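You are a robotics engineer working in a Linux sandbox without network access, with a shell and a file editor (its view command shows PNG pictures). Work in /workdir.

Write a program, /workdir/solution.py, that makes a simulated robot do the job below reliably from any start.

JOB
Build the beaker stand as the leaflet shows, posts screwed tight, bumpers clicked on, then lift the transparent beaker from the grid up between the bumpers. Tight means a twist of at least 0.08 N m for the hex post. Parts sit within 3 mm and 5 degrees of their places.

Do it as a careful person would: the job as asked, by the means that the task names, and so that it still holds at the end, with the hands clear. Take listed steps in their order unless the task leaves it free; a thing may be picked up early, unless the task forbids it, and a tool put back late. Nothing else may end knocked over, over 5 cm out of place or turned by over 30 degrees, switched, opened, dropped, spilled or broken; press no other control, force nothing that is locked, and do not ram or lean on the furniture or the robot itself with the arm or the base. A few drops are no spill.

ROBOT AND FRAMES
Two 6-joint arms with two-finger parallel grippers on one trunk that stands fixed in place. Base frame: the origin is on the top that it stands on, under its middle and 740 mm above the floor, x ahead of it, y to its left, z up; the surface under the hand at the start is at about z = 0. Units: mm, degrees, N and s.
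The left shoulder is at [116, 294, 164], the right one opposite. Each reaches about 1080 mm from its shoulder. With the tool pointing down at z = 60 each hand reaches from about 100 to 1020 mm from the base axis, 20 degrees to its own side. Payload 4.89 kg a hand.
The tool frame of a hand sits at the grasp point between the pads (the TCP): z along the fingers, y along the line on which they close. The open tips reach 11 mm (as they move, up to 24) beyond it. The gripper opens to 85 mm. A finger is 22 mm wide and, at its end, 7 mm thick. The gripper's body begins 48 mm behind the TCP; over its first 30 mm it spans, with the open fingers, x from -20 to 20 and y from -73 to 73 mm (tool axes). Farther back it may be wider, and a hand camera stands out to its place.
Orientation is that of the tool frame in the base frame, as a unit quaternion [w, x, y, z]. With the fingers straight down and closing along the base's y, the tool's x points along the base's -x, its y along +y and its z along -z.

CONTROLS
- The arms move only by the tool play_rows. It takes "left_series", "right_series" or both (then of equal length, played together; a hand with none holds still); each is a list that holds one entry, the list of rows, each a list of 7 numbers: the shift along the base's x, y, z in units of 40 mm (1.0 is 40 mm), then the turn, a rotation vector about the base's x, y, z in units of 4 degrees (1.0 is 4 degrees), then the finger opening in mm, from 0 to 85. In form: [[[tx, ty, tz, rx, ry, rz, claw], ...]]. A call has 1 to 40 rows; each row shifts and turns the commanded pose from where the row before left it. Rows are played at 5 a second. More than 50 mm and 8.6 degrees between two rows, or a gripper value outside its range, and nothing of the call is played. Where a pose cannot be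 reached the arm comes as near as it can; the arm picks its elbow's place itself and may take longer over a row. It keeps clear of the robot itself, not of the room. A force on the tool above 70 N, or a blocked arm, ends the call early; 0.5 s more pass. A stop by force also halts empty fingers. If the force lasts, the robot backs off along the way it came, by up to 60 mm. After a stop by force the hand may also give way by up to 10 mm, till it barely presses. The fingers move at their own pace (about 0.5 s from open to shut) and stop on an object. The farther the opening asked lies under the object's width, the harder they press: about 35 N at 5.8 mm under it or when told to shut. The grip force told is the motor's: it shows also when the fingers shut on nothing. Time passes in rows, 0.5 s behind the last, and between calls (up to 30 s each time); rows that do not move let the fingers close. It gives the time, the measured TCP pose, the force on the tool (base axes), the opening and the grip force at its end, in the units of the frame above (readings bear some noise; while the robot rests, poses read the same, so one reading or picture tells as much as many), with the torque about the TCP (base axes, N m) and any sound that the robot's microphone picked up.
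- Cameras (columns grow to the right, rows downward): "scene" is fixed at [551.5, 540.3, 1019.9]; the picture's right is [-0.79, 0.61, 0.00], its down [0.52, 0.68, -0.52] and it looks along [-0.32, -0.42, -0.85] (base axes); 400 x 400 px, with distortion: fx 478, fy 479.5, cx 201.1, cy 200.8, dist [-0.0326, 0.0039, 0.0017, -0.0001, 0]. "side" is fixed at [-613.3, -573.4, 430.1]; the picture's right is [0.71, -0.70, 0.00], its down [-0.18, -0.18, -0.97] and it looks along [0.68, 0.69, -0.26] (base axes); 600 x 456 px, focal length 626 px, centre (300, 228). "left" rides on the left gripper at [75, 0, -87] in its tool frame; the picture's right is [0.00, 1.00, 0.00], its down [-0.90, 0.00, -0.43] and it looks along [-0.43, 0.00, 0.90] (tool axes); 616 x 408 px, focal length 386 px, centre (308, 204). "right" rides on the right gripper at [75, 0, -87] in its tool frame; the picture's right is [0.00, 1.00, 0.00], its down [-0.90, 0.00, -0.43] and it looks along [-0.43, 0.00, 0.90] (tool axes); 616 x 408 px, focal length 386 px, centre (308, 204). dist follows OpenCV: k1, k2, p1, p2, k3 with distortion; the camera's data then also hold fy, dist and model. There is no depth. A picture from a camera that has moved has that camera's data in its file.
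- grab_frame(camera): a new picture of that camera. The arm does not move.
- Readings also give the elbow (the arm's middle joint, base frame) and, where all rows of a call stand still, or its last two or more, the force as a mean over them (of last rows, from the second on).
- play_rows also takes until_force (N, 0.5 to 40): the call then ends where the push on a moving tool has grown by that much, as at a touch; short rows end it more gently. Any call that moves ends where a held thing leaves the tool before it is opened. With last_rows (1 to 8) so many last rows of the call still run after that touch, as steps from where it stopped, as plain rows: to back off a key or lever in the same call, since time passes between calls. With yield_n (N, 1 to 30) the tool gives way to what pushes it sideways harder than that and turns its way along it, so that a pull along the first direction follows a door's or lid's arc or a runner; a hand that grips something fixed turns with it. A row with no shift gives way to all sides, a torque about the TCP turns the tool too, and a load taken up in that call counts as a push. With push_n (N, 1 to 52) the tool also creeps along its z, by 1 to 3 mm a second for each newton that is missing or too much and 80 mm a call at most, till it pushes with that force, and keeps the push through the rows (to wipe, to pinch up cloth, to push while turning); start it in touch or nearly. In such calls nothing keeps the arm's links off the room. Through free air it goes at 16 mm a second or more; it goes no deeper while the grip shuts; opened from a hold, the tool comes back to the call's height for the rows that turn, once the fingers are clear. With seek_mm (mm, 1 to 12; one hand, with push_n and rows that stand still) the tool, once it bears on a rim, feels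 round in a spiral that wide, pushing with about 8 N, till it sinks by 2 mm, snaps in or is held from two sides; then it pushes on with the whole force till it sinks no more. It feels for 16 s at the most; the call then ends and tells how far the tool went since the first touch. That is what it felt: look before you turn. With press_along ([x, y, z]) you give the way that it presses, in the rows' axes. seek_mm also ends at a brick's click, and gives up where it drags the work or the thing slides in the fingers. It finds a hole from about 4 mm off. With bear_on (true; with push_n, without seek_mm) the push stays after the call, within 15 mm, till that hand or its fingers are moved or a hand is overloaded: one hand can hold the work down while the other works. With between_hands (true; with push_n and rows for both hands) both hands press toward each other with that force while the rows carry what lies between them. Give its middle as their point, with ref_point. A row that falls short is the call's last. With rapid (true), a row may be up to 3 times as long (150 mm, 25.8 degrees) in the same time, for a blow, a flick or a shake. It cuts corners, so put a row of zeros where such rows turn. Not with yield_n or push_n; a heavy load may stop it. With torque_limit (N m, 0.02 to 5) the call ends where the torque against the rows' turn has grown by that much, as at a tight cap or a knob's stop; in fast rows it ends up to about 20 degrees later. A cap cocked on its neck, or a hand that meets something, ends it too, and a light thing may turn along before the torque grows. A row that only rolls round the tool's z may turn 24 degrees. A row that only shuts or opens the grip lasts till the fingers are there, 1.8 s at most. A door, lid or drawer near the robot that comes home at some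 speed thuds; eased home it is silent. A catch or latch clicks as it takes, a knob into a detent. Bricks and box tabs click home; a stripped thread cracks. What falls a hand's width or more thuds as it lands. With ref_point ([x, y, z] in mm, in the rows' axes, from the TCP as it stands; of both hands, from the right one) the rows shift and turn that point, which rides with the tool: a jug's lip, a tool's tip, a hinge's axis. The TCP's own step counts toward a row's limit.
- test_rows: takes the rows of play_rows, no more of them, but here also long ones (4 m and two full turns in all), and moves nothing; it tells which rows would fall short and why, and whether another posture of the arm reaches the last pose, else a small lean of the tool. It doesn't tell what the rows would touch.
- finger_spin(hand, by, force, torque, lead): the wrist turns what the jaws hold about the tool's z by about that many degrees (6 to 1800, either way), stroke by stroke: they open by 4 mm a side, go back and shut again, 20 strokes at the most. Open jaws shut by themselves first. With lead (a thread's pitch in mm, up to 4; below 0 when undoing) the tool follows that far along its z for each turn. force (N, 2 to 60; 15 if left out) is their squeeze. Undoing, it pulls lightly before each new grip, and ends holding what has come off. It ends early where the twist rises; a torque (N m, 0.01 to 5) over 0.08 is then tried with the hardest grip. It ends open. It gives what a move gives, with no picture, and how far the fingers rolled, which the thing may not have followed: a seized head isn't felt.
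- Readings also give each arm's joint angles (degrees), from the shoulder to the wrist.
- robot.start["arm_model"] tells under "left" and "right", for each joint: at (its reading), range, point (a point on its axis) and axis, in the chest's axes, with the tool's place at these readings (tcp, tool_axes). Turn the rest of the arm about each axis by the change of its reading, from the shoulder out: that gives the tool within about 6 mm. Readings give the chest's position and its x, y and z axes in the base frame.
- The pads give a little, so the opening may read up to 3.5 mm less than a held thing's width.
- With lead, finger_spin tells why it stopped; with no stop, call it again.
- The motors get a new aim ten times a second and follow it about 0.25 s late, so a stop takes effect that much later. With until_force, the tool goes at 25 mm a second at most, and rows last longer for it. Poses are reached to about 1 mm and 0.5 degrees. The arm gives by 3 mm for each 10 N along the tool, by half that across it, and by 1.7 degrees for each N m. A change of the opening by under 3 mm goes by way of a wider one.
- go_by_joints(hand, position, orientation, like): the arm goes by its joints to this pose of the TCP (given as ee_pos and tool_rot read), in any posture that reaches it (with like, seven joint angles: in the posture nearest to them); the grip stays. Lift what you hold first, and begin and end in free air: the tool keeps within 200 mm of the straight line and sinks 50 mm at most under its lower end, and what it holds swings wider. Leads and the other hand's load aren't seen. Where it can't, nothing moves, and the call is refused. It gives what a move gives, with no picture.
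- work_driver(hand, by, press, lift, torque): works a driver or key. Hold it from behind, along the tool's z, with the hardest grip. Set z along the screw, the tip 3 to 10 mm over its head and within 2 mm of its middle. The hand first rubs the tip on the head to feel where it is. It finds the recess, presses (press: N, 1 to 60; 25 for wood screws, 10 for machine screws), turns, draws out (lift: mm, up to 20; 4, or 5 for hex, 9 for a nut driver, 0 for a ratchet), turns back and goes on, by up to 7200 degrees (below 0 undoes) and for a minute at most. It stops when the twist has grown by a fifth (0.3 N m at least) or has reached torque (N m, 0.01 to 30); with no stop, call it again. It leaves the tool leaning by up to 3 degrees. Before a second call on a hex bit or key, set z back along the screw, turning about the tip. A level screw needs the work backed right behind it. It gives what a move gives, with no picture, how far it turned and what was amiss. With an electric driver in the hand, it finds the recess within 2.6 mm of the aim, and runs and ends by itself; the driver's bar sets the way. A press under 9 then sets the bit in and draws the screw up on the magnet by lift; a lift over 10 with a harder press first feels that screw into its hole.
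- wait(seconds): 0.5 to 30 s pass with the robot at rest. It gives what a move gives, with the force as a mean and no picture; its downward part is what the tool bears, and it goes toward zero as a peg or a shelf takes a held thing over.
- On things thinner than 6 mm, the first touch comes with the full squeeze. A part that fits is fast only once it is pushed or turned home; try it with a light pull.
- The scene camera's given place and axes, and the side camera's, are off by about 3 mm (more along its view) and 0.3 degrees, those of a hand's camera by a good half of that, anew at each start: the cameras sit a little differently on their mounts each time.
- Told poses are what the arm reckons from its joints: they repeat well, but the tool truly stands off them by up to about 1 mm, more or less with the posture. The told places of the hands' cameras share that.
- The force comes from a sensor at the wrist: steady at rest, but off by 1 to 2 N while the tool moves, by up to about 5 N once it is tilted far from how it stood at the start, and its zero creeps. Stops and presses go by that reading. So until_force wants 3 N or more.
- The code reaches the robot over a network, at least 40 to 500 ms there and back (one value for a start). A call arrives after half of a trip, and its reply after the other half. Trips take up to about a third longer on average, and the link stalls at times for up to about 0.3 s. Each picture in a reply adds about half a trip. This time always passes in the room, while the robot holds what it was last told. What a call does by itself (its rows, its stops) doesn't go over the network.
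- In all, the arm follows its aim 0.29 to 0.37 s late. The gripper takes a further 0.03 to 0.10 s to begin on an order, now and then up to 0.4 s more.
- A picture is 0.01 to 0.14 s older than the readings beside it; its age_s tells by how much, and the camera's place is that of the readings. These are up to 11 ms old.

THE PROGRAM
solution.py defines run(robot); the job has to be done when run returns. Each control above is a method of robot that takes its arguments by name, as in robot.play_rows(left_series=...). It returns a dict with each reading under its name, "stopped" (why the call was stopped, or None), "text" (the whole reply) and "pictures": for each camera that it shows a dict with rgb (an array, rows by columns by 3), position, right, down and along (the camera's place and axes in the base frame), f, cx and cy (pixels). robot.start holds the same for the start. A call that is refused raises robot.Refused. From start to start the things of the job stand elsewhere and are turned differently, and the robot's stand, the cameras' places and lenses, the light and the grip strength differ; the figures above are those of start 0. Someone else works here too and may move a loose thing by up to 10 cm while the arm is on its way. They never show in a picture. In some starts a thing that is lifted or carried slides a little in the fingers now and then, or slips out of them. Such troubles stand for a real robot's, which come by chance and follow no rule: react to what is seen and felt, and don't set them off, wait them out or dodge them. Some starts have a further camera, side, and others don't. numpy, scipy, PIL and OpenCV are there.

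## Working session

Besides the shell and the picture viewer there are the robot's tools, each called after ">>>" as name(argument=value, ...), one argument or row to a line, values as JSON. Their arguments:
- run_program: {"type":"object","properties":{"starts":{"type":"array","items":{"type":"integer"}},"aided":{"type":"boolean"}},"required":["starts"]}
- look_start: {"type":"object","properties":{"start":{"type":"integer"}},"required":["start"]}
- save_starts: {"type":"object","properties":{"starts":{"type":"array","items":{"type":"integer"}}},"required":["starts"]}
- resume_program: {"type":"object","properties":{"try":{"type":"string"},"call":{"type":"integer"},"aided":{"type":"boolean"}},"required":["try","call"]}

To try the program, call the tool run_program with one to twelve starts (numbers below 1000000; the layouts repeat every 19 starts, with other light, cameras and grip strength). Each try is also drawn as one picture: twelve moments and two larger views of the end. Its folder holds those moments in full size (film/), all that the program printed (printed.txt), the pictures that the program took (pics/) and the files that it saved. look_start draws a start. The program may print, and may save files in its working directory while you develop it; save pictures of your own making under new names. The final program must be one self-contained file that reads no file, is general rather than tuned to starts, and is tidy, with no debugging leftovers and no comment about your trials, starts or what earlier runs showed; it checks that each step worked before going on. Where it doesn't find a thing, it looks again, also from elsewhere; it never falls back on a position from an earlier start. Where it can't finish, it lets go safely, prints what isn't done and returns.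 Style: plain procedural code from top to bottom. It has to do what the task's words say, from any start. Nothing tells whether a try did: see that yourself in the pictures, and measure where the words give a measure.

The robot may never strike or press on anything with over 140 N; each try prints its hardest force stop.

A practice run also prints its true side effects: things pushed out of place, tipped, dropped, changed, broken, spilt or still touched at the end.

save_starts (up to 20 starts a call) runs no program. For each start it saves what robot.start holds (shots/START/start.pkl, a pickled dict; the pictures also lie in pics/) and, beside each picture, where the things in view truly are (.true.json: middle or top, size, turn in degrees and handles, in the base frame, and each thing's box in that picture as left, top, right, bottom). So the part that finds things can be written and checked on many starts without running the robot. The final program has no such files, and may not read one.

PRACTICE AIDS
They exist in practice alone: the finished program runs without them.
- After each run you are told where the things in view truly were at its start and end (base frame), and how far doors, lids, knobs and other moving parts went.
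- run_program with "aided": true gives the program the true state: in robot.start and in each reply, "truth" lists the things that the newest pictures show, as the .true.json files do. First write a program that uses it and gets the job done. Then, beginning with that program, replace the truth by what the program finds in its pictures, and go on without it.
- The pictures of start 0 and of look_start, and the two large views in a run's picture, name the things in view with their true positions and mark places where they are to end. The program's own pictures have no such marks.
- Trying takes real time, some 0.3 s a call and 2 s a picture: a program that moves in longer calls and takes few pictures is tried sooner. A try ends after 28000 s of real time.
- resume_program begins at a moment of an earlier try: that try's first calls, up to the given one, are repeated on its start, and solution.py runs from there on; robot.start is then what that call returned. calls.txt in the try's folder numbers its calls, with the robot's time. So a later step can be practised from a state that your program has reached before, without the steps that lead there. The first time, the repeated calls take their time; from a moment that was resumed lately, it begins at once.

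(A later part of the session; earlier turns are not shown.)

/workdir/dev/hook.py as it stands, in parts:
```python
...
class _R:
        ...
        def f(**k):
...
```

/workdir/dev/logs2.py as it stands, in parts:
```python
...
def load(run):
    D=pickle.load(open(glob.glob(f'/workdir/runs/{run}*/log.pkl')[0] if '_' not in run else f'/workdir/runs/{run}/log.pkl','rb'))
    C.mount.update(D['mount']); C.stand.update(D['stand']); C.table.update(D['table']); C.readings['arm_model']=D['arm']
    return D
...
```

```bash
cd /workdir && cat src/i_look.py dev/hook.py dev/show.sh dev.sh build.sh
```

```text
# ------------------------------------------------------------ taking stock

# The score that a sighting must have to be noted at all.
LEAST = {"hex post": 0.2, "spacer": 0.22, "bumper": 0.27, "plain deck": 0.24, "pinned deck": 0.24, "beaker": 0.17}
MOST_SURVEYS = 8


def missing(kind):
    return len(STEPS[kind]["places"]) - sum(part["kind"] == kind for part in fitted)


def forget(parts, part):
    parts[:] = [other for other in parts if other is not part]


def centre_of(part):
    return middle_of(part) if part["kind"] in SMALL else placed(part["frame"], 60 * UP * (part["kind"] == "beaker"))


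def times_doubted(part):
    return sum(other["kind"] == part["kind"] and apart(centre_of(other), centre_of(part)) < 20 for other in doubts)


def likely(kind):
    """The best sightings of loose parts of this kind: as many as are missing, and all very good ones."""
    parts = sorted((part for part in loose if part["kind"] == kind),
                   key=lambda part: 0.05 * min(times_doubted(part), 2) - part["score"])
    return [part for k, part in enumerate(parts)
            if k < missing(kind) or (missing(kind) and part["score"] > LEAST[kind] + 0.13)]


def view_from(robot, hand, pose):
    """The picture from this pose, as a list of one; empty if the hand cannot get there."""
    reached = in_reach(robot, hand, [pose]) and travel(robot, hand, pose, OPEN)
    return [look(robot, hand)] if reached else []


def find_stand(robot):
    """Finds the base plate and sets each hand's camera and reckoning by it."""
    for x, y in ((380, -40), (320, 40), (320, -140), (400, 60), (400, -140), (380, 180), (380, -260)):
        views = view_from(robot, "left", camera_pose([x, y, 0], 420, 0))
        frame = plate_in(views[0], (x - 50, y)) if views else None
        if frame is not None:
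            break
    else:
        raise Trouble("the base plate is nowhere to be seen")
    for hand in HANDS:
        park(robot, OTHER[hand])
        views = []
        for yaw, lean in ((0, 0), (80, 0), (-80, 0), (-80, 25), (0, 25), (80, 25)):
            views += view_from(robot, hand, camera_pose(placed(frame, [0, -10, 0]), 265, yaw, lean))
        calibrate(hand, views, frame)


def map_table(views):
    """Notes where the table is bare, where parts may lie, the wall behind, and a bank where something
    large stands beyond the stand: leaning back if it is pale like the leaflet, else upright like a bin."""
    cells = lifted(mesh(np.arange(20, 800, 8.0), np.arange(-760, 760, 8.0)))
    green, pale = (np.array([sample(view["colours"][name], project(view, cells)) for view in views])
                   for name in ("table", "steel"))
    seen = (green[..., 1] > 0.9).sum(axis=0)
    bare = green[..., 0].sum(axis=0) > 0.6 * np.maximum(seen, 1)
    wide = cv2.morphologyEx(bare.astype(np.uint8), cv2.MORPH_OPEN, np.ones((5, 5), np.uint8)) > 0
    low, high = cells[wide].min(axis=0), cells[wide].max(axis=0)
    inside = (cells[..., 0] <= high[0]) & (cells[..., 1] >= low[1]) & (cells[..., 1] <= high[1])
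    covered = inside & (seen > 0) & (green[..., 0].max(axis=0) < 0.5) & (cells[..., 0] > stand["left"][0][0] + 115)
    for deck in loose:
        covered &= np.abs(within(deck["frame"], cells)[..., :2]).max(axis=-1) > 85
    covered = cv2.morphologyEx(covered.astype(np.uint8), cv2.MORPH_OPEN, np.ones((5, 5), np.uint8))
    count, labels = cv2.connectedComponents(covered)
    points = [block((high[0] + 30, high[0] + 30), (-700, 700), (0, 600), step=20)]
    for label in range(1, count):
        own = labels == label
        columns = np.flatnonzero(own.any(axis=0))
        if pale[..., 0].sum(axis=0)[own].sum() > 0.5 * seen[own].sum() and len(columns) > 20:
            front = cells[own.argmax(axis=0)[columns], columns]     # straight, but for what lies against it
            slope, offset = siegelslopes(front[:, 0], front[:, 1])
            depth = cells[..., 0] - slope * cells[..., 1] - offset + 5
            covered[own & (depth < 0)] = 0
            points.append((cells + np.minimum(1.6 * depth, 270)[..., None] * UP)[own & (depth >= 0)])
        else:
            points += [cells[own & (np.cumsum(own, axis=0) < 15)] + z * UP for z in range(10, 140, 20)]
    inside &= np.linalg.norm(np.abs(cells[..., :2]) - ARM_BASE, axis=-1) > 150
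    table.update(bare=cells[bare & inside], taken=cells[~(bare & inside)], fixed=np.vstack(points),
                 open=cKDTree(cells[inside & (np.cumsum(covered, axis=0) == 0)][:, :2]))


def on_table(points):
    return table["open"].query(points[..., :2])[0] < 8 if "open" in table else points[..., 0] > 0


def sightings(views, middle, reach, kind):
    """What in the views looks like a part of this kind within reach of the middle."""
    if kind in DECKS:
        heights = [18.0] + [PLATE_TOP + 63 * k for k in (1, 2) if apart(middle, stand["left"][0]) < reach + 70]
        return find_decks(views, middle, reach + 100, heights)
    spots = grid(*(np.arange(at - reach, at + reach, 2.5) for at in middle[:2]))
    spots = spots[(np.linalg.norm(spots - middle[:2], axis=1) < reach + 15) & on_table(spots)]
    spots = spots[np.any([shown(view, lifted(spots, 20)) for view in views], axis=0)]
    if not len(spots):
        return []
    decks = [part["frame"][0] for part in loose + fitted if part["kind"] in DECKS]
    floors = [0.0, 6.0, PLATE_TOP] + [deck[2] for deck in decks if apart(deck, middle) < reach + 70]
    if kind == "beaker":
        return find_beaker(views, spots, floors + [31.0])
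    studs = [goal_at("left", kind, place)[0] for place in free_places(kind)]
    return find_parts(views, kind, spots, floors, [stud for stud in studs if apart(stud, middle) < reach],
                      10 if reach > 300 else 5)


def take_stock(views, middle, reach, kinds=tuple(STEPS)):
    """Replaces what is known of the loose parts within reach of the middle by what the views show."""
    def is_outdated(part):
        if any(other["kind"] == part["kind"] and apart(centre_of(other), centre_of(part)) < 60
               for other in found if other["kind"] not in SMALL):
            return True
        return (part["kind"] in kinds and apart(centre_of(part), middle) < reach
                and sum(shown(view, centre_of(part)) for view in views) >= 2)

    def is_built_in(part):
        built = [ROBOT_BULK] + [bulk(other) for other in fitted if other["kind"] in SMALL]
        if part["kind"] in DECKS:
            return any(other["kind"] in DECKS and np.linalg.norm(other["frame"][0] - part["frame"][0]) < 8
                       for other in fitted)
        return part["kind"] in SMALL and np.median(cKDTree(np.vstack(built)).query(axis_points(part))[0]) < 11.5

    wanted = [kind for kind in kinds if missing(kind)]
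    if all(kind in wanted for kind in DECKS):
        wanted.remove(DECKS[0])
    found = [part for kind in wanted for part in sightings(views, middle, reach, kind)
             if part["score"] > LEAST[part["kind"]] and missing(part["kind"]) and not is_built_in(part)
             and apart(centre_of(part), middle) < reach and on_table(centre_of(part))]
    parts = found + [part for part in loose if missing(part["kind"]) and not is_outdated(part)]
    loose[:] = [part for part in parts if part["kind"] not in SMALL] + distinct(
        [part for part in parts if part["kind"] in SMALL])


def survey(robot):
    """Looks over the whole table; each further time from other places and at another angle."""
    yaw, lean, shift = ((0, 0, 0), (30, 10, 30), (-30, 10, -30))[table["surveys"] % 3]
    table["surveys"] += 1
    views, middle = [], stand["left"][0]
    for hand, lanes in (("right", (-170, -340)), ("left", (360, 170, -20))):
        park(robot, OTHER[hand])
        for k, y in enumerate(lanes):
            for x in np.linspace(170, middle[0] + 125, 3)[::(-1) ** k]:
                views += view_from(robot, hand, camera_pose([x + shift, middle[1] + y + shift, 0], 400, yaw, lean))
    take_stock(views, middle, 620, DECKS)
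    if "fixed" not in table:
        map_table(views)
    take_stock(views, middle, 620, SMALL + ("beaker",))


def views_around(robot, hand, target, distance, count=3):
    """Pictures of the target from sides as different as the room around it allows."""
    park(robot, OTHER[hand])
    points, options = obstacles(), []
    screens = cKDTree(np.vstack([ROBOT_BULK] + [bulk(part) for part in fitted]))
    for yaw in range(0, 360, 15):
        for further in range(0, 160, 40):
            pose = camera_pose(target, distance + further, yaw, CAMERA_LEAN)
            if abs(wrist_roll(hand, *pose)) < 165 and hand_gap(hand, pose, OPEN, points) > 20:
                sight = np.linspace(target, placed(pose, CAMERA_AT), 60)[8:]
                worth = (1 - further / 300) * (1.0 if screens.query(sight)[0].min() > 9 else 0.1)
                options.append((worth, yaw, pose))
                break
    chosen = []
    while options and len(chosen) < count:
        worth = [each * min([110 - abs(wrapped(yaw)) / 20] + [abs(wrapped(yaw - other)) for other, _ in chosen])
                 for each, yaw, _ in options]
        _, yaw, pose = options.pop(int(np.argmax(worth)))
        if in_reach(robot, hand, [pose]):
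            chosen.append((yaw, pose))
    poses = sorted((pose for _, pose in chosen), key=lambda pose: wrist_roll(hand, *pose))
    views = [look(robot, hand) for pose in poses[::-1 if wrist_roll(hand, *tool(hand)) > 0 else 1]
             if travel(robot, hand, pose, OPEN)]
    if len(views) < 2:
        raise Trouble(f"the {hand} hand finds no place to look from")
    return views


def matcher(views, kind, close=False):
    """The function that scores poses of such a part in the views; from close by, a beaker by its handle."""
    if kind in SMALL:
        return lambda origins, rots, layer: outline_match(views, kind, origins, rots, layer)
    match = deck_match if kind in DECKS else handle_match if close else beaker_match
    return lambda origins, rots, layer: match(views, origins, rots, layer)


def resighted(match, part, spread, pivot=(0, 0, 0)):
    """The part where it scores best, after changes like the rows of the spread."""
    frame, _ = best_pose(lambda o, r: match(o, r, "soft"), part["frame"], spread, pivot, 6, 100)
    frame, score = best_pose(lambda o, r: match(o, r, "sharp"), frame, spread / 3, pivot, 8, 100)
    return dict(part, frame=frame, score=score)


# ======================= dev logging =======================
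import pickle, time, sys, traceback
np.set_printoptions(precision=1, suppress=True)
_LOG=[]; _CALLS=[0]; _STACK=[]
def _p(*a): print('[%d]'%_CALLS[0],*a,flush=True)
def _fmt(part):
    f=part['frame']; return '%s %s t%.0f y%.0f s%.2f'%(part['kind'],centre_of(part).round(1),tilt(f[1][:,2]),heading(f[1][:,0]),part.get('score',0))
class _R:
    def __init__(s,r): s.r=r; s.start=r.start; s.Refused=r.Refused
    def __getattr__(s,n):
        def f(**k):
            _CALLS[0]+=1
            if _CALLS[0]>globals().get('RESUME_AT',0)+1150 or time.process_time()>500: raise RuntimeError('dev cap')
            r=getattr(s.r,n)(**k)
            if n=='grab_frame':
                h=k['camera']; pic=dict(r['pictures'][h]); pic['rgb']=cv2.imencode('.jpg',np.asarray(pic['rgb']),[cv2.IMWRITE_JPEG_QUALITY,97,cv2.IMWRITE_JPEG_SAMPLING_FACTOR,cv2.IMWRITE_JPEG_SAMPLING_FACTOR_444])[1]
                _LOG.append(dict(call=_CALLS[0],hand=h,pic=pic,truth=r.get('truth'),stack=list(_STACK),S={a:b for a,b in readings.items() if a not in('pictures','truth','text')},held={a:dict(b) for a,b in held.items()},fitted=list(fitted),loose=list(loose)))
            elif n=='test_rows':
                if 'every row' not in r['text']: _p('  test:',r['text'].replace('\n',' | ')[:150])
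            else:
                h='left' if 'left_series' in k or k.get('hand')=='left' else 'right'
                extra=[l[:70] for l in r['text'].split('\n') if l and not l.startswith(('clock','left_','right_','chest')) and 'joints allow' not in l and not l.startswith(('head pan','stops so far'))]
                if extra: _p('  ',_STACK[-1:],h[0],r[h+'_ee_pos'],'F',r[h+'_force'],'o',r[h+'_opening'],extra)
            return r
        return f
def _wrap(name,before=None,after=None):
    g=globals()[name]
    def w(*a,**k):
        _STACK.append(name)
        try:
            if before: before(*a,**k)
            r=g(*a,**k)
            if after: after(r,*a,**k)
            return r
        finally: _STACK.pop()
    globals()[name]=w
def _held(hand):
    f=held[hand]['frame']; return '%s %s ax %s w%.1f'%(held[hand]['kind'],f[0],np.round(f[1][:,2],3).tolist(),held[hand]['width'])
def _tool(hand):
    p,R=tool(hand); l,y=lean_and_yaw(R); return '%s %s lean %s yaw %.0f'%(hand,p,l[:2],y)
def _state(*a,**k):
    _STATES[_CALLS[0]]=pickle.dumps(dict(mount=mount,stand=stand,table=table,loose=loose,fitted=fitted,held=held,jaws=jaws,nudge=nudge,doubts=doubts,mishaps=mishaps,arm=readings['arm_model']))
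_STATES={}
_wrap('find_stand',None,lambda r,robot:_p('stand',[(h,stand[h][0],round(heading(stand[h][1][:,0]),2)) for h in HANDS]))
_wrap('survey',lambda robot,*a:_p('SURVEY',a))
_wrap('take_stock',None,lambda r,views,middle,reach,*k:_p('stock cpu%.0f'%time.process_time(),'; '.join(_fmt(p) for p in loose if apart(centre_of(p),middle)<reach)))
_wrap('fetch',lambda robot,part:(_state(),_p('FETCH t%.0f'%readings['clock'],_fmt(part))))
_wrap('resighted',None,lambda r,views,part,*a:_p('  resighted',_STACK[-2],_fmt(r),'moved',centre_of(r)-centre_of(part)))
_wrap('take_hold',None,lambda r,robot,hand,*a:_p('  hold',_tool(hand),_held(hand)))
_wrap('seat',lambda robot,hand,place:_p('  seat',place),lambda r,robot,hand,place:_p('  seated',_tool(hand),'off',in_hand(hand)['frame'][0]-goal_at(hand,held[hand]['kind'],place)[0],r,'nudge',nudge[hand]))
for _n in ('views_around','grasp','park','hemmed_in','hand_over','put_aside','screw_tight','press_home','recover','lower','hover_over','verify','look_again'):
    if _n in globals(): _wrap(_n,(lambda n:lambda *a,**k:_p('  '+n))(_n) if _n in('hand_over','put_aside','press_home','recover','verify') else None)
_NAMES={'hex post':'hex post','spacer':'brass spacer','bumper':'guide bumper','plain deck':'plain deck','pinned deck':'pinned deck','beaker':'small transparent beaker'}
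def _truth_held(r,robot,hand,*a):
    if held[hand]['kind']=='beaker': return
    T=_LOG[-1]['truth']
    if not T: return _p('  inhand slid',held[hand]['frame'][0]-_BEFORE[0])
    part=dict(held[hand],frame=joined(tool(hand),held[hand]['frame'])); c=centre_of(part)
    own=[t for t in T if t['name']==_NAMES[part['kind']]]
    if own:
        t=min(own,key=lambda t:np.linalg.norm(np.array(t['centre'])-c))
        _p('  inhand',_fmt(part),'slid',held[hand]['frame'][0]-_BEFORE[0],'truth-c',np.array(t['centre'])-c,'yaw',t['yaw'],'tilt',t['tilt'])
_BEFORE=[0]
_wrap('check_hold',lambda robot,hand,*a:_BEFORE.__setitem__(0,held[hand]['frame'][0]),_truth_held)
_run=run
def run(robot):
    R=_R(robot)
    try:
        if 'RESUME' in globals():
            st=pickle.loads(RESUME); noted(robot.start); readings['arm_model']=st['arm']; _CALLS[0]=RESUME_AT
            for n in ('mount','stand','table','held','jaws','nudge'): globals()[n].update(st[n])
            loose[:]=st['loose']; fitted[:]=st['fitted']; doubts[:]=st['doubts']
            noted(R.wait(seconds=0.5))
            globals()['get_bearings']=lambda r:None
            bd=build; first=[1]
            def bd2(r,k):
                if missing(k) or not first: first.clear(); bd(r,k)
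            globals()['build']=bd2
        _run(R)
    finally:
        pickle.dump(dict(log=_LOG,mount=mount,stand=stand,table=table,states=_STATES,arm=readings.get('arm_model')),open('log.pkl','wb'))
        import resource; print('cpu %.0f pictures %d calls %d rss %d'%(time.process_time(),len(_LOG),_CALLS[0],resource.getrusage(0).ru_maxrss/1024))
        print(' '*1400)
#!/bin/bash
# show.sh RUN [width]: compact log
grep -av '^$' /workdir/runs/$1/printed.txt | grep -av "^  \|Traceback" | sed -e "s/'head pan, tilt: [^']*',\? \?//; s/'stops so far[^']*',\? \?//" | grep -av " \[\]$" | sed -e "s/stopped in row \([0-9]*\) (\(left\|right\) hand): /r\1 /" -e "s/the force on the tool changed by as mu[c]*[h ]*[a-z ]*/touch/" -e 's/ hand would fall short//' | awk '/ test: /{n++; if(n<=2)print; next} {if(n>2)print "   ("n" tests)"; n=0; print}' | cut -c1-${2:-200}
#!/bin/bash
# dev.sh [RUN CALL]: solution.py = sources + logging hook (+ saved state to resume from)
cd /workdir; ./build.sh; cat dev/core.py dev/hook.py > solution.py
if [ -n "$1" ]; then python3 - "$1" "$2" <<'P'
import sys,pickle
D=pickle.load(open(f'/workdir/runs/{sys.argv[1]}/log.pkl','rb'))
import zlib,base64
open('/workdir/solution.py','a').write('\nimport zlib,base64\nRESUME=zlib.decompress(base64.b64decode(%r))\nRESUME_AT=%s\n'%(base64.b64encode(zlib.compress(D['states'][int(sys.argv[2])])),sys.argv[2]))
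P
fi
python3 -c "import ast;ast.parse(open('/workdir/solution.py').read())" && python3 -c "import runpy;runpy.run_path('/workdir/solution.py')"
#!/bin/bash
cd /workdir; cat src/[a-y]_*.py > dev/core.py
```

```bash
cd /workdir && grep -n -i "spin\|twist" runs/025_start12/printed.txt | cut -c1-400 | head -30; echo; grep -n -i "spin\|twist" runs/025_start14/printed.txt | cut -c1-400 | head -30; cat runs/025_start12/calls.txt | grep -i spin | cut -c1-300
```

```text
21:[178]    ['screw_tight'] l [418.7, -51.1, 65.4] F [0.5, 1.0, 0.3] o 29.2 ['fingers rolled: 62.0', 'strokes: 3', 'stopped: the twist at the wrist rose to the torque asked for']
32:[211]    ['screw_tight'] l [419.3, 50.9, 65.1] F [-0.1, 0.3, 0.7] o 28.8 ['fingers rolled: 40.0', 'strokes: 2', 'stopped: the twist at the wrist rose to the torque asked for']
42:[242]    ['screw_tight'] l [318.0, -50.7, 65.3] F [0.9, 1.7, 0.8] o 28.8 ['fingers rolled: 30.0', 'strokes: 2', 'stopped: the twist at the wrist rose to the torque asked for']
52:[273]    ['screw_tight'] l [317.0, 50.9, 65.8] F [1.1, 0.5, 0.6] o 28.8 ['fingers rolled: 40.0', 'strokes: 2', 'stopped: the twist at the wrist rose to the torque asked for']

15:[153]    ['screw_tight'] l [419.4, -50.5, 64.8] F [1.0, 0.3, -0.5] o 28.9 ['fingers rolled: 38.0', 'strokes: 2', 'stopped: the twist at the wrist rose to the torque asked for']
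24:[183]    ['screw_tight'] l [317.6, -50.6, 65.3] F [0.5, 0.2, -0.4] o 28.9 ['fingers rolled: 1096.0', 'strokes: 8', 'stopped: the twist at the wrist rose to the torque asked for']
34:[214]    ['screw_tight'] l [317.4, 50.9, 66.3] F [1.1, 0.7, -1.0] o 28.9 ['fingers rolled: 38.0', 'strokes: 2', 'stopped: the twist at the wrist rose to the torque asked for']
43:[244]    ['screw_tight'] l [419.4, 51.4, 65.9] F [0.9, 0.7, -1.3] o 28.9 ['fingers rolled: 1024.0', 'strokes: 8', 'stopped: the twist at the wrist rose to the torque asked for']
177 309.9 s finger_spin
178 331.7 s finger_spin
210 442.4 s finger_spin
211 463.6 s finger_spin
241 577.8 s finger_spin
242 598.7 s finger_spin
272 713.1 s finger_spin
273 734.4 s finger_spin
```

```bash
cd /workdir && dev/show.sh 025_start12 220 | head -70
```

```text
[58] stand [('left', array([367.6,   0.3,  11.7]), np.float64(-0.21)), ('right', array([367.9,   0.6,  12.9]), np.float64(-0.17))]
[58] SURVEY ()
[120] stock cpu17 pinned deck [ 317.3 -402.2   13. ] t8 y-19 s0.47; plain deck [288.3 350.1  15.7] t8 y-111 s0.40
[120] stock cpu59 beaker [ 367.8 -161.2   91.2] t0 y35 s0.32; pinned deck [ 317.3 -402.2   13. ] t8 y-19 s0.47; plain deck [288.3 350.1  15.7] t8 y-111 s0.40; bumper [173.2 -10.8  10.2] t0 y0 s0.58; bumper [ 210.8 -136.7
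[120] FETCH t121 bumper [276.6   2.6  10.6] t0 y0 s0.47
[132] stock cpu66 bumper [172.8 -11.    9.6] t0 y0 s0.57; bumper [275.9   2.3   9.2] t0 y0 s0.53; spacer [247.2  43.4  33.2] t0 y0 s0.49; hex post [321.9  76.8   2.3] t91 y-96 s0.21; hex post [308.8 127.1  11.9] t80 y78 
[136]   resighted grasp bumper [276.    2.3   9.2] t0 y-1 s0.48 moved [ 0.1 -0.  -0. ]
[138]   hold left [273.6   3.   28.4] lean [-0.1 12. ] yaw 0 bumper [-8.5 -0.  28.5] ax [0.209, 0.0, -0.978] w16.8
[139]   put_aside
[144]   inhand bumper [180.3 104.   48.5] t0 y-60 s0.00 slid [-0.2 -0.   1. ] truth-c [ 0.7 -0.   2.5] yaw -79.0 tilt 0
[146]    ['lower'] l [178.6, 106.0, 28.3] F [0.5, 0.2, 0.5] o 16.8 ['r24 touch']
[148] FETCH t202 hex post [395.2 145.7  43.1] t0 y34 s0.27
[160] stock cpu73 spacer [314.9 200.2  39.9] t0 y0 s0.44; hex post [339.9 145.3  43. ] t0 y29 s0.40; hex post [284.9 145.6  42.6] t0 y29 s0.35; hex post [395.  145.1  42.8] t0 y28 s0.35; hex post [449.8 144.9  43.1] t0 y
[164]   resighted grasp hex post [394.9 145.3  42.8] t0 y31 s0.37 moved [-0.1  0.3  0. ]
[166]   hold left [395.1 144.7  44.1] lean [ 0.2 -0. ] yaw -2 hex post [ 0.1  0.  39.3] ax [0.0, -0.0, -1.0] w19.2
[167]   seat [ 50.8 -50.8]
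[172]   inhand hex post [418.4 -50.7  96.6] t0 y-30 s0.00 slid [-0.  0. -0.] truth-c [-0.4 -0.3  1.4] yaw -149.0 tilt 0
[174]    ['lower'] l [418.7, -50.4, 54.2] F [0.3, 0.2, 1.1] o 19.2 ['r25 touch']
[174]   seated left [418.7 -50.4  54.2] lean [-0.3  0. ] yaw -60 off [0.4 0.2 3.2] False nudge [0. 0. 0.]
[177]    ['screw_tight'] l [418.8, -50.8, 65.8] F [1.8, 0.0, -0.8] o 28.8 ['fingers rolled: 1030.0', 'strokes: 7']
[178]    ['screw_tight'] l [418.7, -51.1, 65.4] F [0.5, 1.0, 0.3] o 29.2 ['fingers rolled: 62.0', 'strokes: 3', 'stopped: the twist at the wrist rose to the torque asked for']
[179] FETCH t334 hex post [339.9 145.3  43. ] t0 y29 s0.40
[191] stock cpu78 spacer [314.9 200.   39.1] t0 y0 s0.43; hex post [285.  145.3  42.6] t0 y29 s0.39; hex post [450.  144.7  42.8] t0 y30 s0.39; hex post [340.  145.1  42.9] t0 y30 s0.35
[195]   resighted grasp hex post [339.9 145.3  42.9] t0 y31 s0.29 moved [-0.   0.2  0. ]
[197]   hold left [343.7 144.6  45.1] lean [ 0. 12.] yaw -0 hex post [-4.7  0.  40.1] ax [0.209, 0.0, -0.978] w19.2
[198]   seat [50.8 50.8]
[203]   inhand hex post [419.3  50.2  96.1] t0 y-30 s0.00 slid [-0.2  0.   1. ] truth-c [ 0.7 -0.2  1.9] yaw -150.0 tilt 0
[205]    ['lower'] l [420.6, 47.5, 63.2] F [0.3, 1.2, 0.9] o 19.2 ['r20 touch']
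[206]   inhand hex post [418.8  50.8  61. ] t1 y-30 s0.00 slid [ 0.2  0.  -1. ] truth-c [ 0.2 -0.8  1. ] yaw -150.0 tilt 0
[207]   seated left [420.2  47.8  59.4] lean [10.3  5.6] yaw -60 off [-0.2  0.2  7.4] False nudge [ 0.2 -0.2  0. ]
[210]    ['screw_tight'] l [418.3, 50.8, 65.4] F [0.9, 0.2, 0.8] o 28.8 ['fingers rolled: 1020.0', 'strokes: 7']
[211]    ['screw_tight'] l [419.3, 50.9, 65.1] F [-0.1, 0.3, 0.7] o 28.8 ['fingers rolled: 40.0', 'strokes: 2', 'stopped: the twist at the wrist rose to the torque asked for']
[212] FETCH t466 hex post [450.  144.7  42.8] t0 y30 s0.39
[224] stock cpu85 spacer [510.8 222.1  33.8] t0 y0 s0.48; spacer [564.2 205.4  33.1] t0 y0 s0.47; hex post [450.  145.1  42.5] t0 y30 s0.37
[228]   resighted grasp hex post [449.9 145.   42.5] t0 y30 s0.34 moved [-0.1 -0.1  0. ]
[230]   hold left [451.1 145.1  43.6] lean [0.1 0. ] yaw 1 hex post [ 1.2 -0.  39.1] ax [-0.0, -0.0, -1.0] w19.2
[231]   seat [-50.8 -50.8]
[236]   inhand hex post [317.2 -50.5  96.3] t0 y-30 s0.00 slid [ 0. -0.  0.] truth-c [ 0.8 -0.5  1.7] yaw -150.0 tilt 0
[238]    ['lower'] l [317.4, -50.9, 53.7] F [1.3, 0.4, 1.2] o 19.2 ['r26 touch']
[238]   seated left [317.4 -50.9  53.7] lean [ 0.1 -0.1] yaw -60 off [-0.2  0.6  2.8] False nudge [ 0.5 -0.1  0. ]
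[241]    ['screw_tight'] l [317.7, -50.8, 65.3] F [0.9, 0.4, 0.6] o 28.8 ['fingers rolled: 1040.0', 'strokes: 7']
[242]    ['screw_tight'] l [318.0, -50.7, 65.3] F [0.9, 1.7, 0.8] o 28.8 ['fingers rolled: 30.0', 'strokes: 2', 'stopped: the twist at the wrist rose to the torque asked for']
[243] FETCH t601 hex post [285.  145.3  42.6] t0 y29 s0.39
[255] stock cpu90 bumper [179.1 104.1   9.2] t0 y0 s0.59; spacer [246.9  43.1  33. ] t0 y0 s0.48; spacer [315.1 199.7  39.1] t0 y0 s0.42; hex post [285.1 145.1  42.8] t0 y30 s0.37
[259]   resighted grasp hex post [284.9 145.4  42.8] t0 y31 s0.40 moved [-0.2  0.2  0. ]
[261]   hold left [285.4 145.7  44.1] lean [0.1 0.1] yaw 60 hex post [ 0.6  0.  39.3] ax [-0.001, -0.0, -1.0] w19.2
[262]   seat [-50.8  50.8]
[267]   inhand hex post [318.5  50.9  97.2] t0 y-90 s0.00 slid [ 0.  0. -0.] truth-c [0.5 0.1 1.8] yaw 150.0 tilt 0
[269]    ['lower'] l [317.5, 50.5, 53.9] F [0.2, 1.3, 0.6] o 19.2 ['r26 touch']
[269]   seated left [317.5  50.5  53.9] lean [0.2 0.1] yaw -60 off [-0.8  0.1  2.9] False nudge [ 0.9 -0.2  0. ]
[272]    ['screw_tight'] l [317.2, 50.8, 66.3] F [0.6, 0.8, 0.2] o 28.8 ['fingers rolled: 1030.0', 'strokes: 7']
[273]    ['screw_tight'] l [317.0, 50.9, 65.8] F [1.1, 0.5, 0.6] o 28.8 ['fingers rolled: 40.0', 'strokes: 2', 'stopped: the twist at the wrist rose to the torque asked for']
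[274]   verify
[286]   resighted verify hex post [418.2 -50.9  49.3] t0 y15 s0.43 moved [-0.1 -0.2 -0.5]
[286]   resighted verify hex post [418.5  50.8  49.5] t0 y-28 s0.40 moved [-0.  -0.1 -0.3]
[286]   resighted verify hex post [316.5 -50.5  49.3] t0 y-31 s0.40 moved [-0.1 -0.2 -0.4]
[286]   resighted verify hex post [316.9  51.1  49.4] t0 y-91 s0.42 moved [-0.1 -0.2 -0.3]
[286] FETCH t751 plain deck [288.3 350.1  15.7] t8 y-111 s0.40
[298] stock cpu93 plain deck [287.4 350.1  15.6] t8 y-111 s0.45
[302]   resighted grasp plain deck [287.3 350.1  15.6] t8 y-111 s0.51 moved [-0.2 -0.   0. ]
[304]   hold left [261.2 285.7  38.8] lean [3.9 0.8] yaw -21 plain deck [-2.1 68.  27.2] ax [0.173, 0.005, -0.985] w2.9
[305]   seat [0. 0.]
[310]   resighted check_hold plain deck [369.3   0.2 128.9] t1 y179 s0.12 moved [0.2 0.  2.7]
[310]   resighted check_hold plain deck [367.8   0.9 108.7] t4 y-180 s0.29 moved [-1.3 -0.1  1.5]
[310]   resighted check_hold plain deck [368.    1.1 107.7] t3 y-180 s0.29 moved [-1.1  0.   3.5]
[310]   resighted check_hold plain deck [367.    0.8 111.2] t5 y-180 s0.39 moved [-2.1  0.2 -2.1]
[310]   resighted check_hold plain deck [368.8   0.7 106.5] t4 y-179 s0.20 moved [-0.3 -0.8  5.2]
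[310]   resighted check_hold plain deck [367.3   0.9 109.8] t4 y-180 s0.37 moved [-1.8  0.3 -0.4]
[310]   inhand plain deck [367.    0.8 111.2] t5 y-180 s0.00 slid [-1.9 -2.2 15. ] truth-c [1.  0.2 6.8] yaw -89.0 tilt 6
[312]    ['lower'] l [299.3, 0.7, 113.1] F [0.4, -0.1, -1.4] o 3.1 ['r34 touch']
```

```bash
cd /workdir && dev/show.sh 025_start14 220 | head -60; ls runs/025_start14; head -c 1500 runs/025_start14/calls.txt
```

```text
[58] stand [('left', array([368.8,   0.2,  12.1]), np.float64(0.17)), ('right', array([367.9,  -0.4,  13.1]), np.float64(-0.16))]
[58] SURVEY ()
[120] stock cpu16 plain deck [252.6 344.4  12.5] t6 y-170 s0.42; pinned deck [ 341.6 -365.6   18. ] t11 y95 s0.40
[120] stock cpu57 beaker [ 368.  -162.2   91.8] t0 y35 s0.31; plain deck [252.6 344.4  12.5] t6 y-170 s0.42; pinned deck [ 341.6 -365.6   18. ] t11 y95 s0.40; bumper [187.7 -43.2  10.5] t0 y0 s0.54; bumper [263.4  15.7  
[120] FETCH t127 hex post [341.5 145.   43.2] t0 y29 s0.32
[132] stock cpu65 hex post [451.1 145.4  43.3] t0 y31 s0.42; spacer [363.6 186.   39.5] t0 y0 s0.40; hex post [286.1 145.   43.2] t0 y31 s0.36; hex post [395.9 145.2  43.5] t0 y31 s0.33; hex post [340.9 145.1  43.2] t0 y
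[136]   resighted grasp hex post [340.8 144.8  43.2] t0 y30 s0.30 moved [-0.1 -0.3  0. ]
[138]   hold left [332.  145.1  45.9] lean [  0.3 -11.8] yaw 2 hex post [-0.4 -0.  41.6] ax [-0.205, 0.0, -0.979] w19.2
[139]   seat [ 50.8 -50.8]
[144]   inhand hex post [420.1 -50.4  97.1] t0 y-30 s0.00 slid [-0. -0. -0.] truth-c [-0.1  0.4  0.9] yaw -150.0 tilt 0
[146]    ['lower'] l [415.9, -42.6, 63.1] F [-0.4, 0.3, -1.0] o 19.2 ['r20 touch']
[147]   inhand hex post [420.4 -50.3  60.5] t0 y-29 s0.00 slid [ 0. -0.  0.] truth-c [-0.4 -0.7  0.5] yaw -149.0 tilt 0
[148]   seated left [414.9 -42.7  55.5] lean [-10.4  -5.7] yaw -60 off [-0.6 -0.1  2.7] False nudge [0. 0. 0.]
[152]    ['screw_tight'] l [419.4, -50.5, 65.2] F [0.2, 0.3, -0.8] o 28.9 ['fingers rolled: 1030.0', 'strokes: 7']
[153]    ['screw_tight'] l [419.4, -50.5, 64.8] F [1.0, 0.3, -0.5] o 28.9 ['fingers rolled: 38.0', 'strokes: 2', 'stopped: the twist at the wrist rose to the torque asked for']
[154] FETCH t297 hex post [395.9 145.2  43.5] t0 y31 s0.33
[166] stock cpu74 spacer [363.7 186.   39.2] t0 y0 s0.43; hex post [286.  144.8  42.9] t0 y29 s0.38; spacer [460.6  43.5  34. ] t0 y0 s0.34; hex post [451.3 145.1  42.8] t0 y31 s0.34; hex post [396.2 145.   42.8] t0 y30 
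[170]   resighted grasp hex post [396.6 144.9  42.8] t0 y31 s0.26 moved [ 0.4 -0.2  0. ]
[172]   hold left [399.6 145.5  45.2] lean [ 0.1 12.1] yaw -0 hex post [-5.3 -0.  40.2] ax [0.209, -0.0, -0.978] w19.2
[173]   seat [-50.8 -50.8]
[178]   inhand hex post [317.7 -50.5  92.9] t0 y90 s0.00 slid [-0.8  0.   3.9] truth-c [-0.7 -0.5  2.1] yaw -30.0 tilt 0
[180]    ['lower'] l [319.6, -47.3, 58.2] F [0.6, 1.1, -1.3] o 18.9 ['r27 touch']
[180]   seated left [319.6 -47.3  58.2] lean [-10.5   6. ] yaw 60 off [0.  0.7 1.7] False nudge [-0.2 -0.   0. ]
[183]    ['screw_tight'] l [317.6, -50.6, 65.3] F [0.5, 0.2, -0.4] o 28.9 ['fingers rolled: 1096.0', 'strokes: 8', 'stopped: the twist at the wrist rose to the torque asked for']
[184] FETCH t430 hex post [286.  144.8  42.9] t0 y29 s0.38
[196] stock cpu81 spacer [224.6 231.2  33.1] t0 y0 s0.47; spacer [363.6 186.2  39.5] t0 y0 s0.46; hex post [286.2 144.9  42.7] t0 y31 s0.38
[200]   resighted grasp hex post [286.1 144.7  42.7] t0 y30 s0.36 moved [-0.1 -0.2  0. ]
[202]   hold left [286.8 144.5  43.7] lean [0.4 0. ] yaw -59 hex post [ 0.3 -0.  39. ] ax [0.006, 0.0, -1.0] w18.9
[203]   seat [-50.8  50.8]
[208]   inhand hex post [317.8  50.7  97.5] t0 y30 s0.00 slid [0. 0. 0.] truth-c [-0.8  0.3  1.5] yaw -91.0 tilt 0
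[210]    ['lower'] l [318.3, 50.0, 53.9] F [1.0, 0.0, 0.2] o 18.9 ['r26 touch']
[210]   seated left [318.3  50.   53.9] lean [0.6 0.3] yaw -60 off [ 0.4 -0.2  2.8] False nudge [-0.4  0.1  0. ]
[213]    ['screw_tight'] l [317.4, 50.9, 66.6] F [0.8, -0.1, -0.7] o 28.9 ['fingers rolled: 1030.0', 'strokes: 7']
[214]    ['screw_tight'] l [317.4, 50.9, 66.3] F [1.1, 0.7, -1.0] o 28.9 ['fingers rolled: 38.0', 'strokes: 2', 'stopped: the twist at the wrist rose to the torque asked for']
[215] FETCH t569 hex post [451.3 145.1  42.8] t0 y31 s0.34
[227] stock cpu89 spacer [523.2  66.8  34.1] t0 y0 s0.44; spacer [363.8 185.9  40.1] t0 y0 s0.44; spacer [460.8  43.   34. ] t0 y0 s0.39; hex post [451.4 145.1  43.1] t0 y30 s0.38; hex post [446.2  45.4   2. ] t89 y0 s0.
[231]   resighted grasp hex post [450.9 144.9  43.1] t0 y29 s0.30 moved [-0.5 -0.2  0. ]
[233]   hold left [451.  144.8  44.2] lean [0.1 0.2] yaw -0 hex post [-0.3  0.  39.1] ax [0.004, -0.0, -1.0] w19.2
[234]   seat [50.8 50.8]
[239]   inhand hex post [419.4  51.4  97.8] t0 y30 s0.00 slid [0. 0. 0.] truth-c [-1.4 -0.4  1.2] yaw -90.0 tilt 0
[241]    ['lower'] l [419.3, 51.2, 54.6] F [1.6, 0.7, -0.4] o 19.2 ['r26 touch']
[241]   seated left [419.3  51.2  54.6] lean [ 0. -0.] yaw 0 off [ 0.5 -0.   3.4] False nudge [-0.4  0.1  0. ]
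[244]    ['screw_tight'] l [419.4, 51.4, 65.9] F [0.9, 0.7, -1.3] o 28.9 ['fingers rolled: 1024.0', 'strokes: 8', 'stopped: the twist at the wrist rose to the torque asked for']
[245]   verify
[257]   resighted verify hex post [419.9 -50.7  49.9] t0 y-29 s0.36 moved [ 0.1 -0.2 -0.2]
[257]   resighted verify hex post [318.1 -50.9  49.8] t0 y96 s0.42 moved [-0.  -0.1 -0.3]
[257]   resighted verify hex post [317.8  50.8  50.1] t0 y31 s0.39 moved [-0.1 -0.  -0.1]
[257]   resighted verify hex post [419.5  51.2  49.9] t0 y32 s0.40 moved [ 0.1  0.1 -0.2]
[257] FETCH t708 plain deck [252.6 344.4  12.5] t6 y-170 s0.42
[267]   test: left: row 5, 6, 7, 8, 9 (row 5: the arm would meet the robot's body; short by 17.0 mm and 28.0 degrees; another posture of the a
[268]   test: left: row 7, 8, 9, 10, 11 (row 7: the arm would meet the robot's body; short by 0.0 mm and 24.0 degrees; another posture of the 
   (3 tests)
[273] stock cpu94 plain deck [252.5 344.2  12.1] t7 y10 s0.42; spacer [224.9 230.7  33.3] t0 y0 s0.47
[277]   resighted grasp plain deck [252.6 344.   12.1] t7 y10 s0.44 moved [ 0.1 -0.3  0. ]
[279]   hold left [317.1 353.4  46.8] lean [ 9.6 -4.8] yaw -79 plain deck [ -1.7 -68.7  27.1] ax [0.167, -0.004, -0.986] w2.7
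[280]   seat [0. 0.]
[285]   resighted check_hold plain deck [369.4   0.3 125.2] t1 y0 s0.48 moved [ 0.8  0.3 -1. ]
[285]   resighted check_hold plain deck [369.3   0.3 125.1] t1 y0 s0.49 moved [0.8 0.3 0.8]
[285]   resighted check_hold plain deck [369.4   0.3 125.2] t1 y0 s0.48 moved [ 0.9  0.3 -2. ]
[285]   resighted check_hold plain deck [369.2   0.3 124.6] t0 y0 s0.46 moved [ 0.7 -0.1  3.4]
calls.txt
film
film.png
log.pkl
pics
printed.txt
solution.py
1 0.1 s test_rows
2 3.9 s play_rows
3 3.9 s test_rows
4 7.9 s play_rows
5 8.0 s test_rows
6 8.1 s test_rows
7 12.8 s play_rows
8 12.9 s grab_frame
9 13.3 s test_rows
10 13.4 s test_rows
11 16.0 s play_rows
12 16.1 s grab_frame
13 16.3 s test_rows
14 16.4 s test_rows
15 20.3 s play_rows
16 20.4 s grab_frame
17 20.6 s test_rows
18 20.7 s test_rows
19 26.6 s play_rows
20 26.7 s grab_frame
21 26.9 s test_rows
22 27.0 s test_rows
23 29.5 s play_rows
24 29.6 s grab_frame
25 29.8 s test_rows
26 29.9 s test_rows
27 33.8 s play_rows
28 33.9 s grab_frame
29 34.1 s test_rows
30 34.2 s test_rows
31 38.1 s play_rows
32 38.2 s grab_frame
33 39.0 s test_rows
34 44.6 s play_rows
35 44.8 s test_rows
36 45.0 s test_rows
37 50.3 s play_rows
38 50.4 s grab_frame
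39 50.5 s test_rows
40 50.6 s test_rows
41 54.6 s play_rows
42 54.6 s grab_frame
43 54.8 s test_rows
44 54.9 s test_rows
45 60.9 s play_rows
46 61.0 s grab_frame
47 61.2 s test_rows
48 61.3 s test_rows
49 63.8 s play_rows
50 63.9 s grab_frame
51 64.1 s test_rows
52 64.2 s test_rows
53 68.2 s play_rows
54 68.2 s grab_frame
55 68.4 s test_rows
56 68.5 s test_rows
57 72.4 s play_rows
58 72.5 s grab_frame
59 73.4 s test_rows
60 73.5 s test_rows
61 78.0 s play_rows
62 78.1 s grab_frame
63 78.3 s test_rows
64 78.4 s test_rows
65 81.1 s play_rows
66 81.2 s grab_frame
67 81.4 s test_rows
68 81.5 s test_rows
69 84.2 s play_rows
70 84.3 s grab_frame
71 84.5 s test_rows
72 84.6 s test_rows
73 87.4 s play_rows
74 87.5 s grab_frame
75 87.7 s test_row
```

```bash
cd /workdir && ls start0 start0/pics shots/0 shots/0/pics; python3 - <<'P'
import json
t=json.load(open('/workdir/shots/0/pics/'+[f for f in __import__('os').listdir('/workdir/shots/0/pics') if f.endswith('scene.true.json')][0]))
print(type(t))
for x in (t if isinstance(t,list) else t.get('things',t)):
    print({k:v for k,v in x.items() if k!='box'})
P
```

```text
shots/0:
pics
start.pkl

shots/0/pics:
000_left.json
000_left.png
000_left.true.json
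000_right.json
000_right.png
000_right.true.json
000_scene.json
000_scene.png
000_scene.true.json
000_side.json
000_side.png
000_side.true.json

start0:
pics

start0/pics:
000_left.json
000_left.png
000_right.json
000_right.png
000_scene.json
000_scene.png
000_side.json
000_side.png
<class 'dict'>
{'name': 'brass spacer', 'centre': [337.0, 233.0, 41.0], 'size': [18.0, 18.0, 69.0], 'yaw': -5.0, 'tilt': 0, 'foot_top_z': [6.0, 75.0]}
{'name': 'brass spacer', 'centre': [157.0, 58.0, 35.0], 'size': [18.0, 18.0, 69.0], 'yaw': -178.0, 'tilt': 0, 'foot_top_z': [0.0, 69.0]}
{'name': 'brass spacer', 'centre': [381.0, 83.0, 35.0], 'size': [18.0, 18.0, 69.0], 'yaw': -76.0, 'tilt': 0, 'foot_top_z': [0.0, 69.0]}
{'name': 'brass spacer', 'centre': [62.0, 190.0, 35.0], 'size': [18.0, 18.0, 69.0], 'yaw': -82.0, 'tilt': 0, 'foot_top_z': [0.0, 69.0]}
{'name': 'plain deck', 'centre': [261.0, 432.0, 22.0], 'size': [140.0, 140.0, 18.0], 'yaw': -170.0, 'tilt': 10, 'foot_top_z': [0.0, 45.0]}
{'name': 'pinned deck', 'centre': [274.0, -330.0, 22.0], 'size': [140.0, 140.0, 18.0], 'yaw': -129.0, 'tilt': 8, 'foot_top_z': [0.0, 44.0]}
{'name': 'small transparent beaker', 'centre': [253.0, -123.0, 72.0], 'size': [115.0, 76.0, 82.0], 'yaw': 35.0, 'tilt': 0, 'foot_top_z': [31.0, 113.0], 'handles': [[214.0, -150.0, 87.0]]}
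{'name': 'hex post', 'centre': [186.0, 195.0, 44.0], 'size': [19.0, 22.0, 76.0], 'yaw': -90.0, 'tilt': 0, 'foot_top_z': [6.0, 82.0]}
{'name': 'hex post', 'centre': [241.0, 195.0, 44.0], 'size': [19.0, 22.0, 76.0], 'yaw': -90.0, 'tilt': 0, 'foot_top_z': [6.0, 82.0]}
{'name': 'hex post', 'centre': [279.0, 187.0, 44.0], 'size': [19.0, 22.0, 76.0], 'yaw': 70.0, 'tilt': 0, 'foot_top_z': [6.0, 82.0]}
{'name': 'hex post', 'centre': [351.0, 195.0, 44.0], 'size': [19.0, 22.0, 76.0], 'yaw': -90.0, 'tilt': 0, 'foot_top_z': [6.0, 82.0]}
{'name': 'guide bumper', 'centre': [108.0, 135.0, 11.0], 'size': [17.0, 17.0, 21.0], 'yaw': -40.0, 'tilt': 0, 'foot_top_z': [0.0, 21.0]}
{'name': 'guide bumper', 'centre': [161.0, 104.0, 11.0], 'size': [17.0, 17.0, 21.0], 'yaw': -154.0, 'tilt': 0, 'foot_top_z': [0.0, 21.0]}
{'name': 'guide bumper', 'centre': [119.0, 25.0, 11.0], 'size': [17.0, 17.0, 21.0], 'yaw': -117.0, 'tilt': 0, 'foot_top_z': [0.0, 21.0]}
{'name': 'guide bumper', 'centre': [119.0, -77.0, 11.0], 'size': [17.0, 17.0, 21.0], 'yaw': 86.0, 'tilt': 0, 'foot_top_z': [0.0, 21.0]}
{'name': 'parts bin', 'centre': [548.0, 510.0, 63.0], 'size': [150.0, 235.0, 125.0], 'yaw': -86.0, 'tilt': 0, 'foot_top_z': [0.0, 125.0], 'handles': [[434.0, 502.0, 65.0]]}
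```

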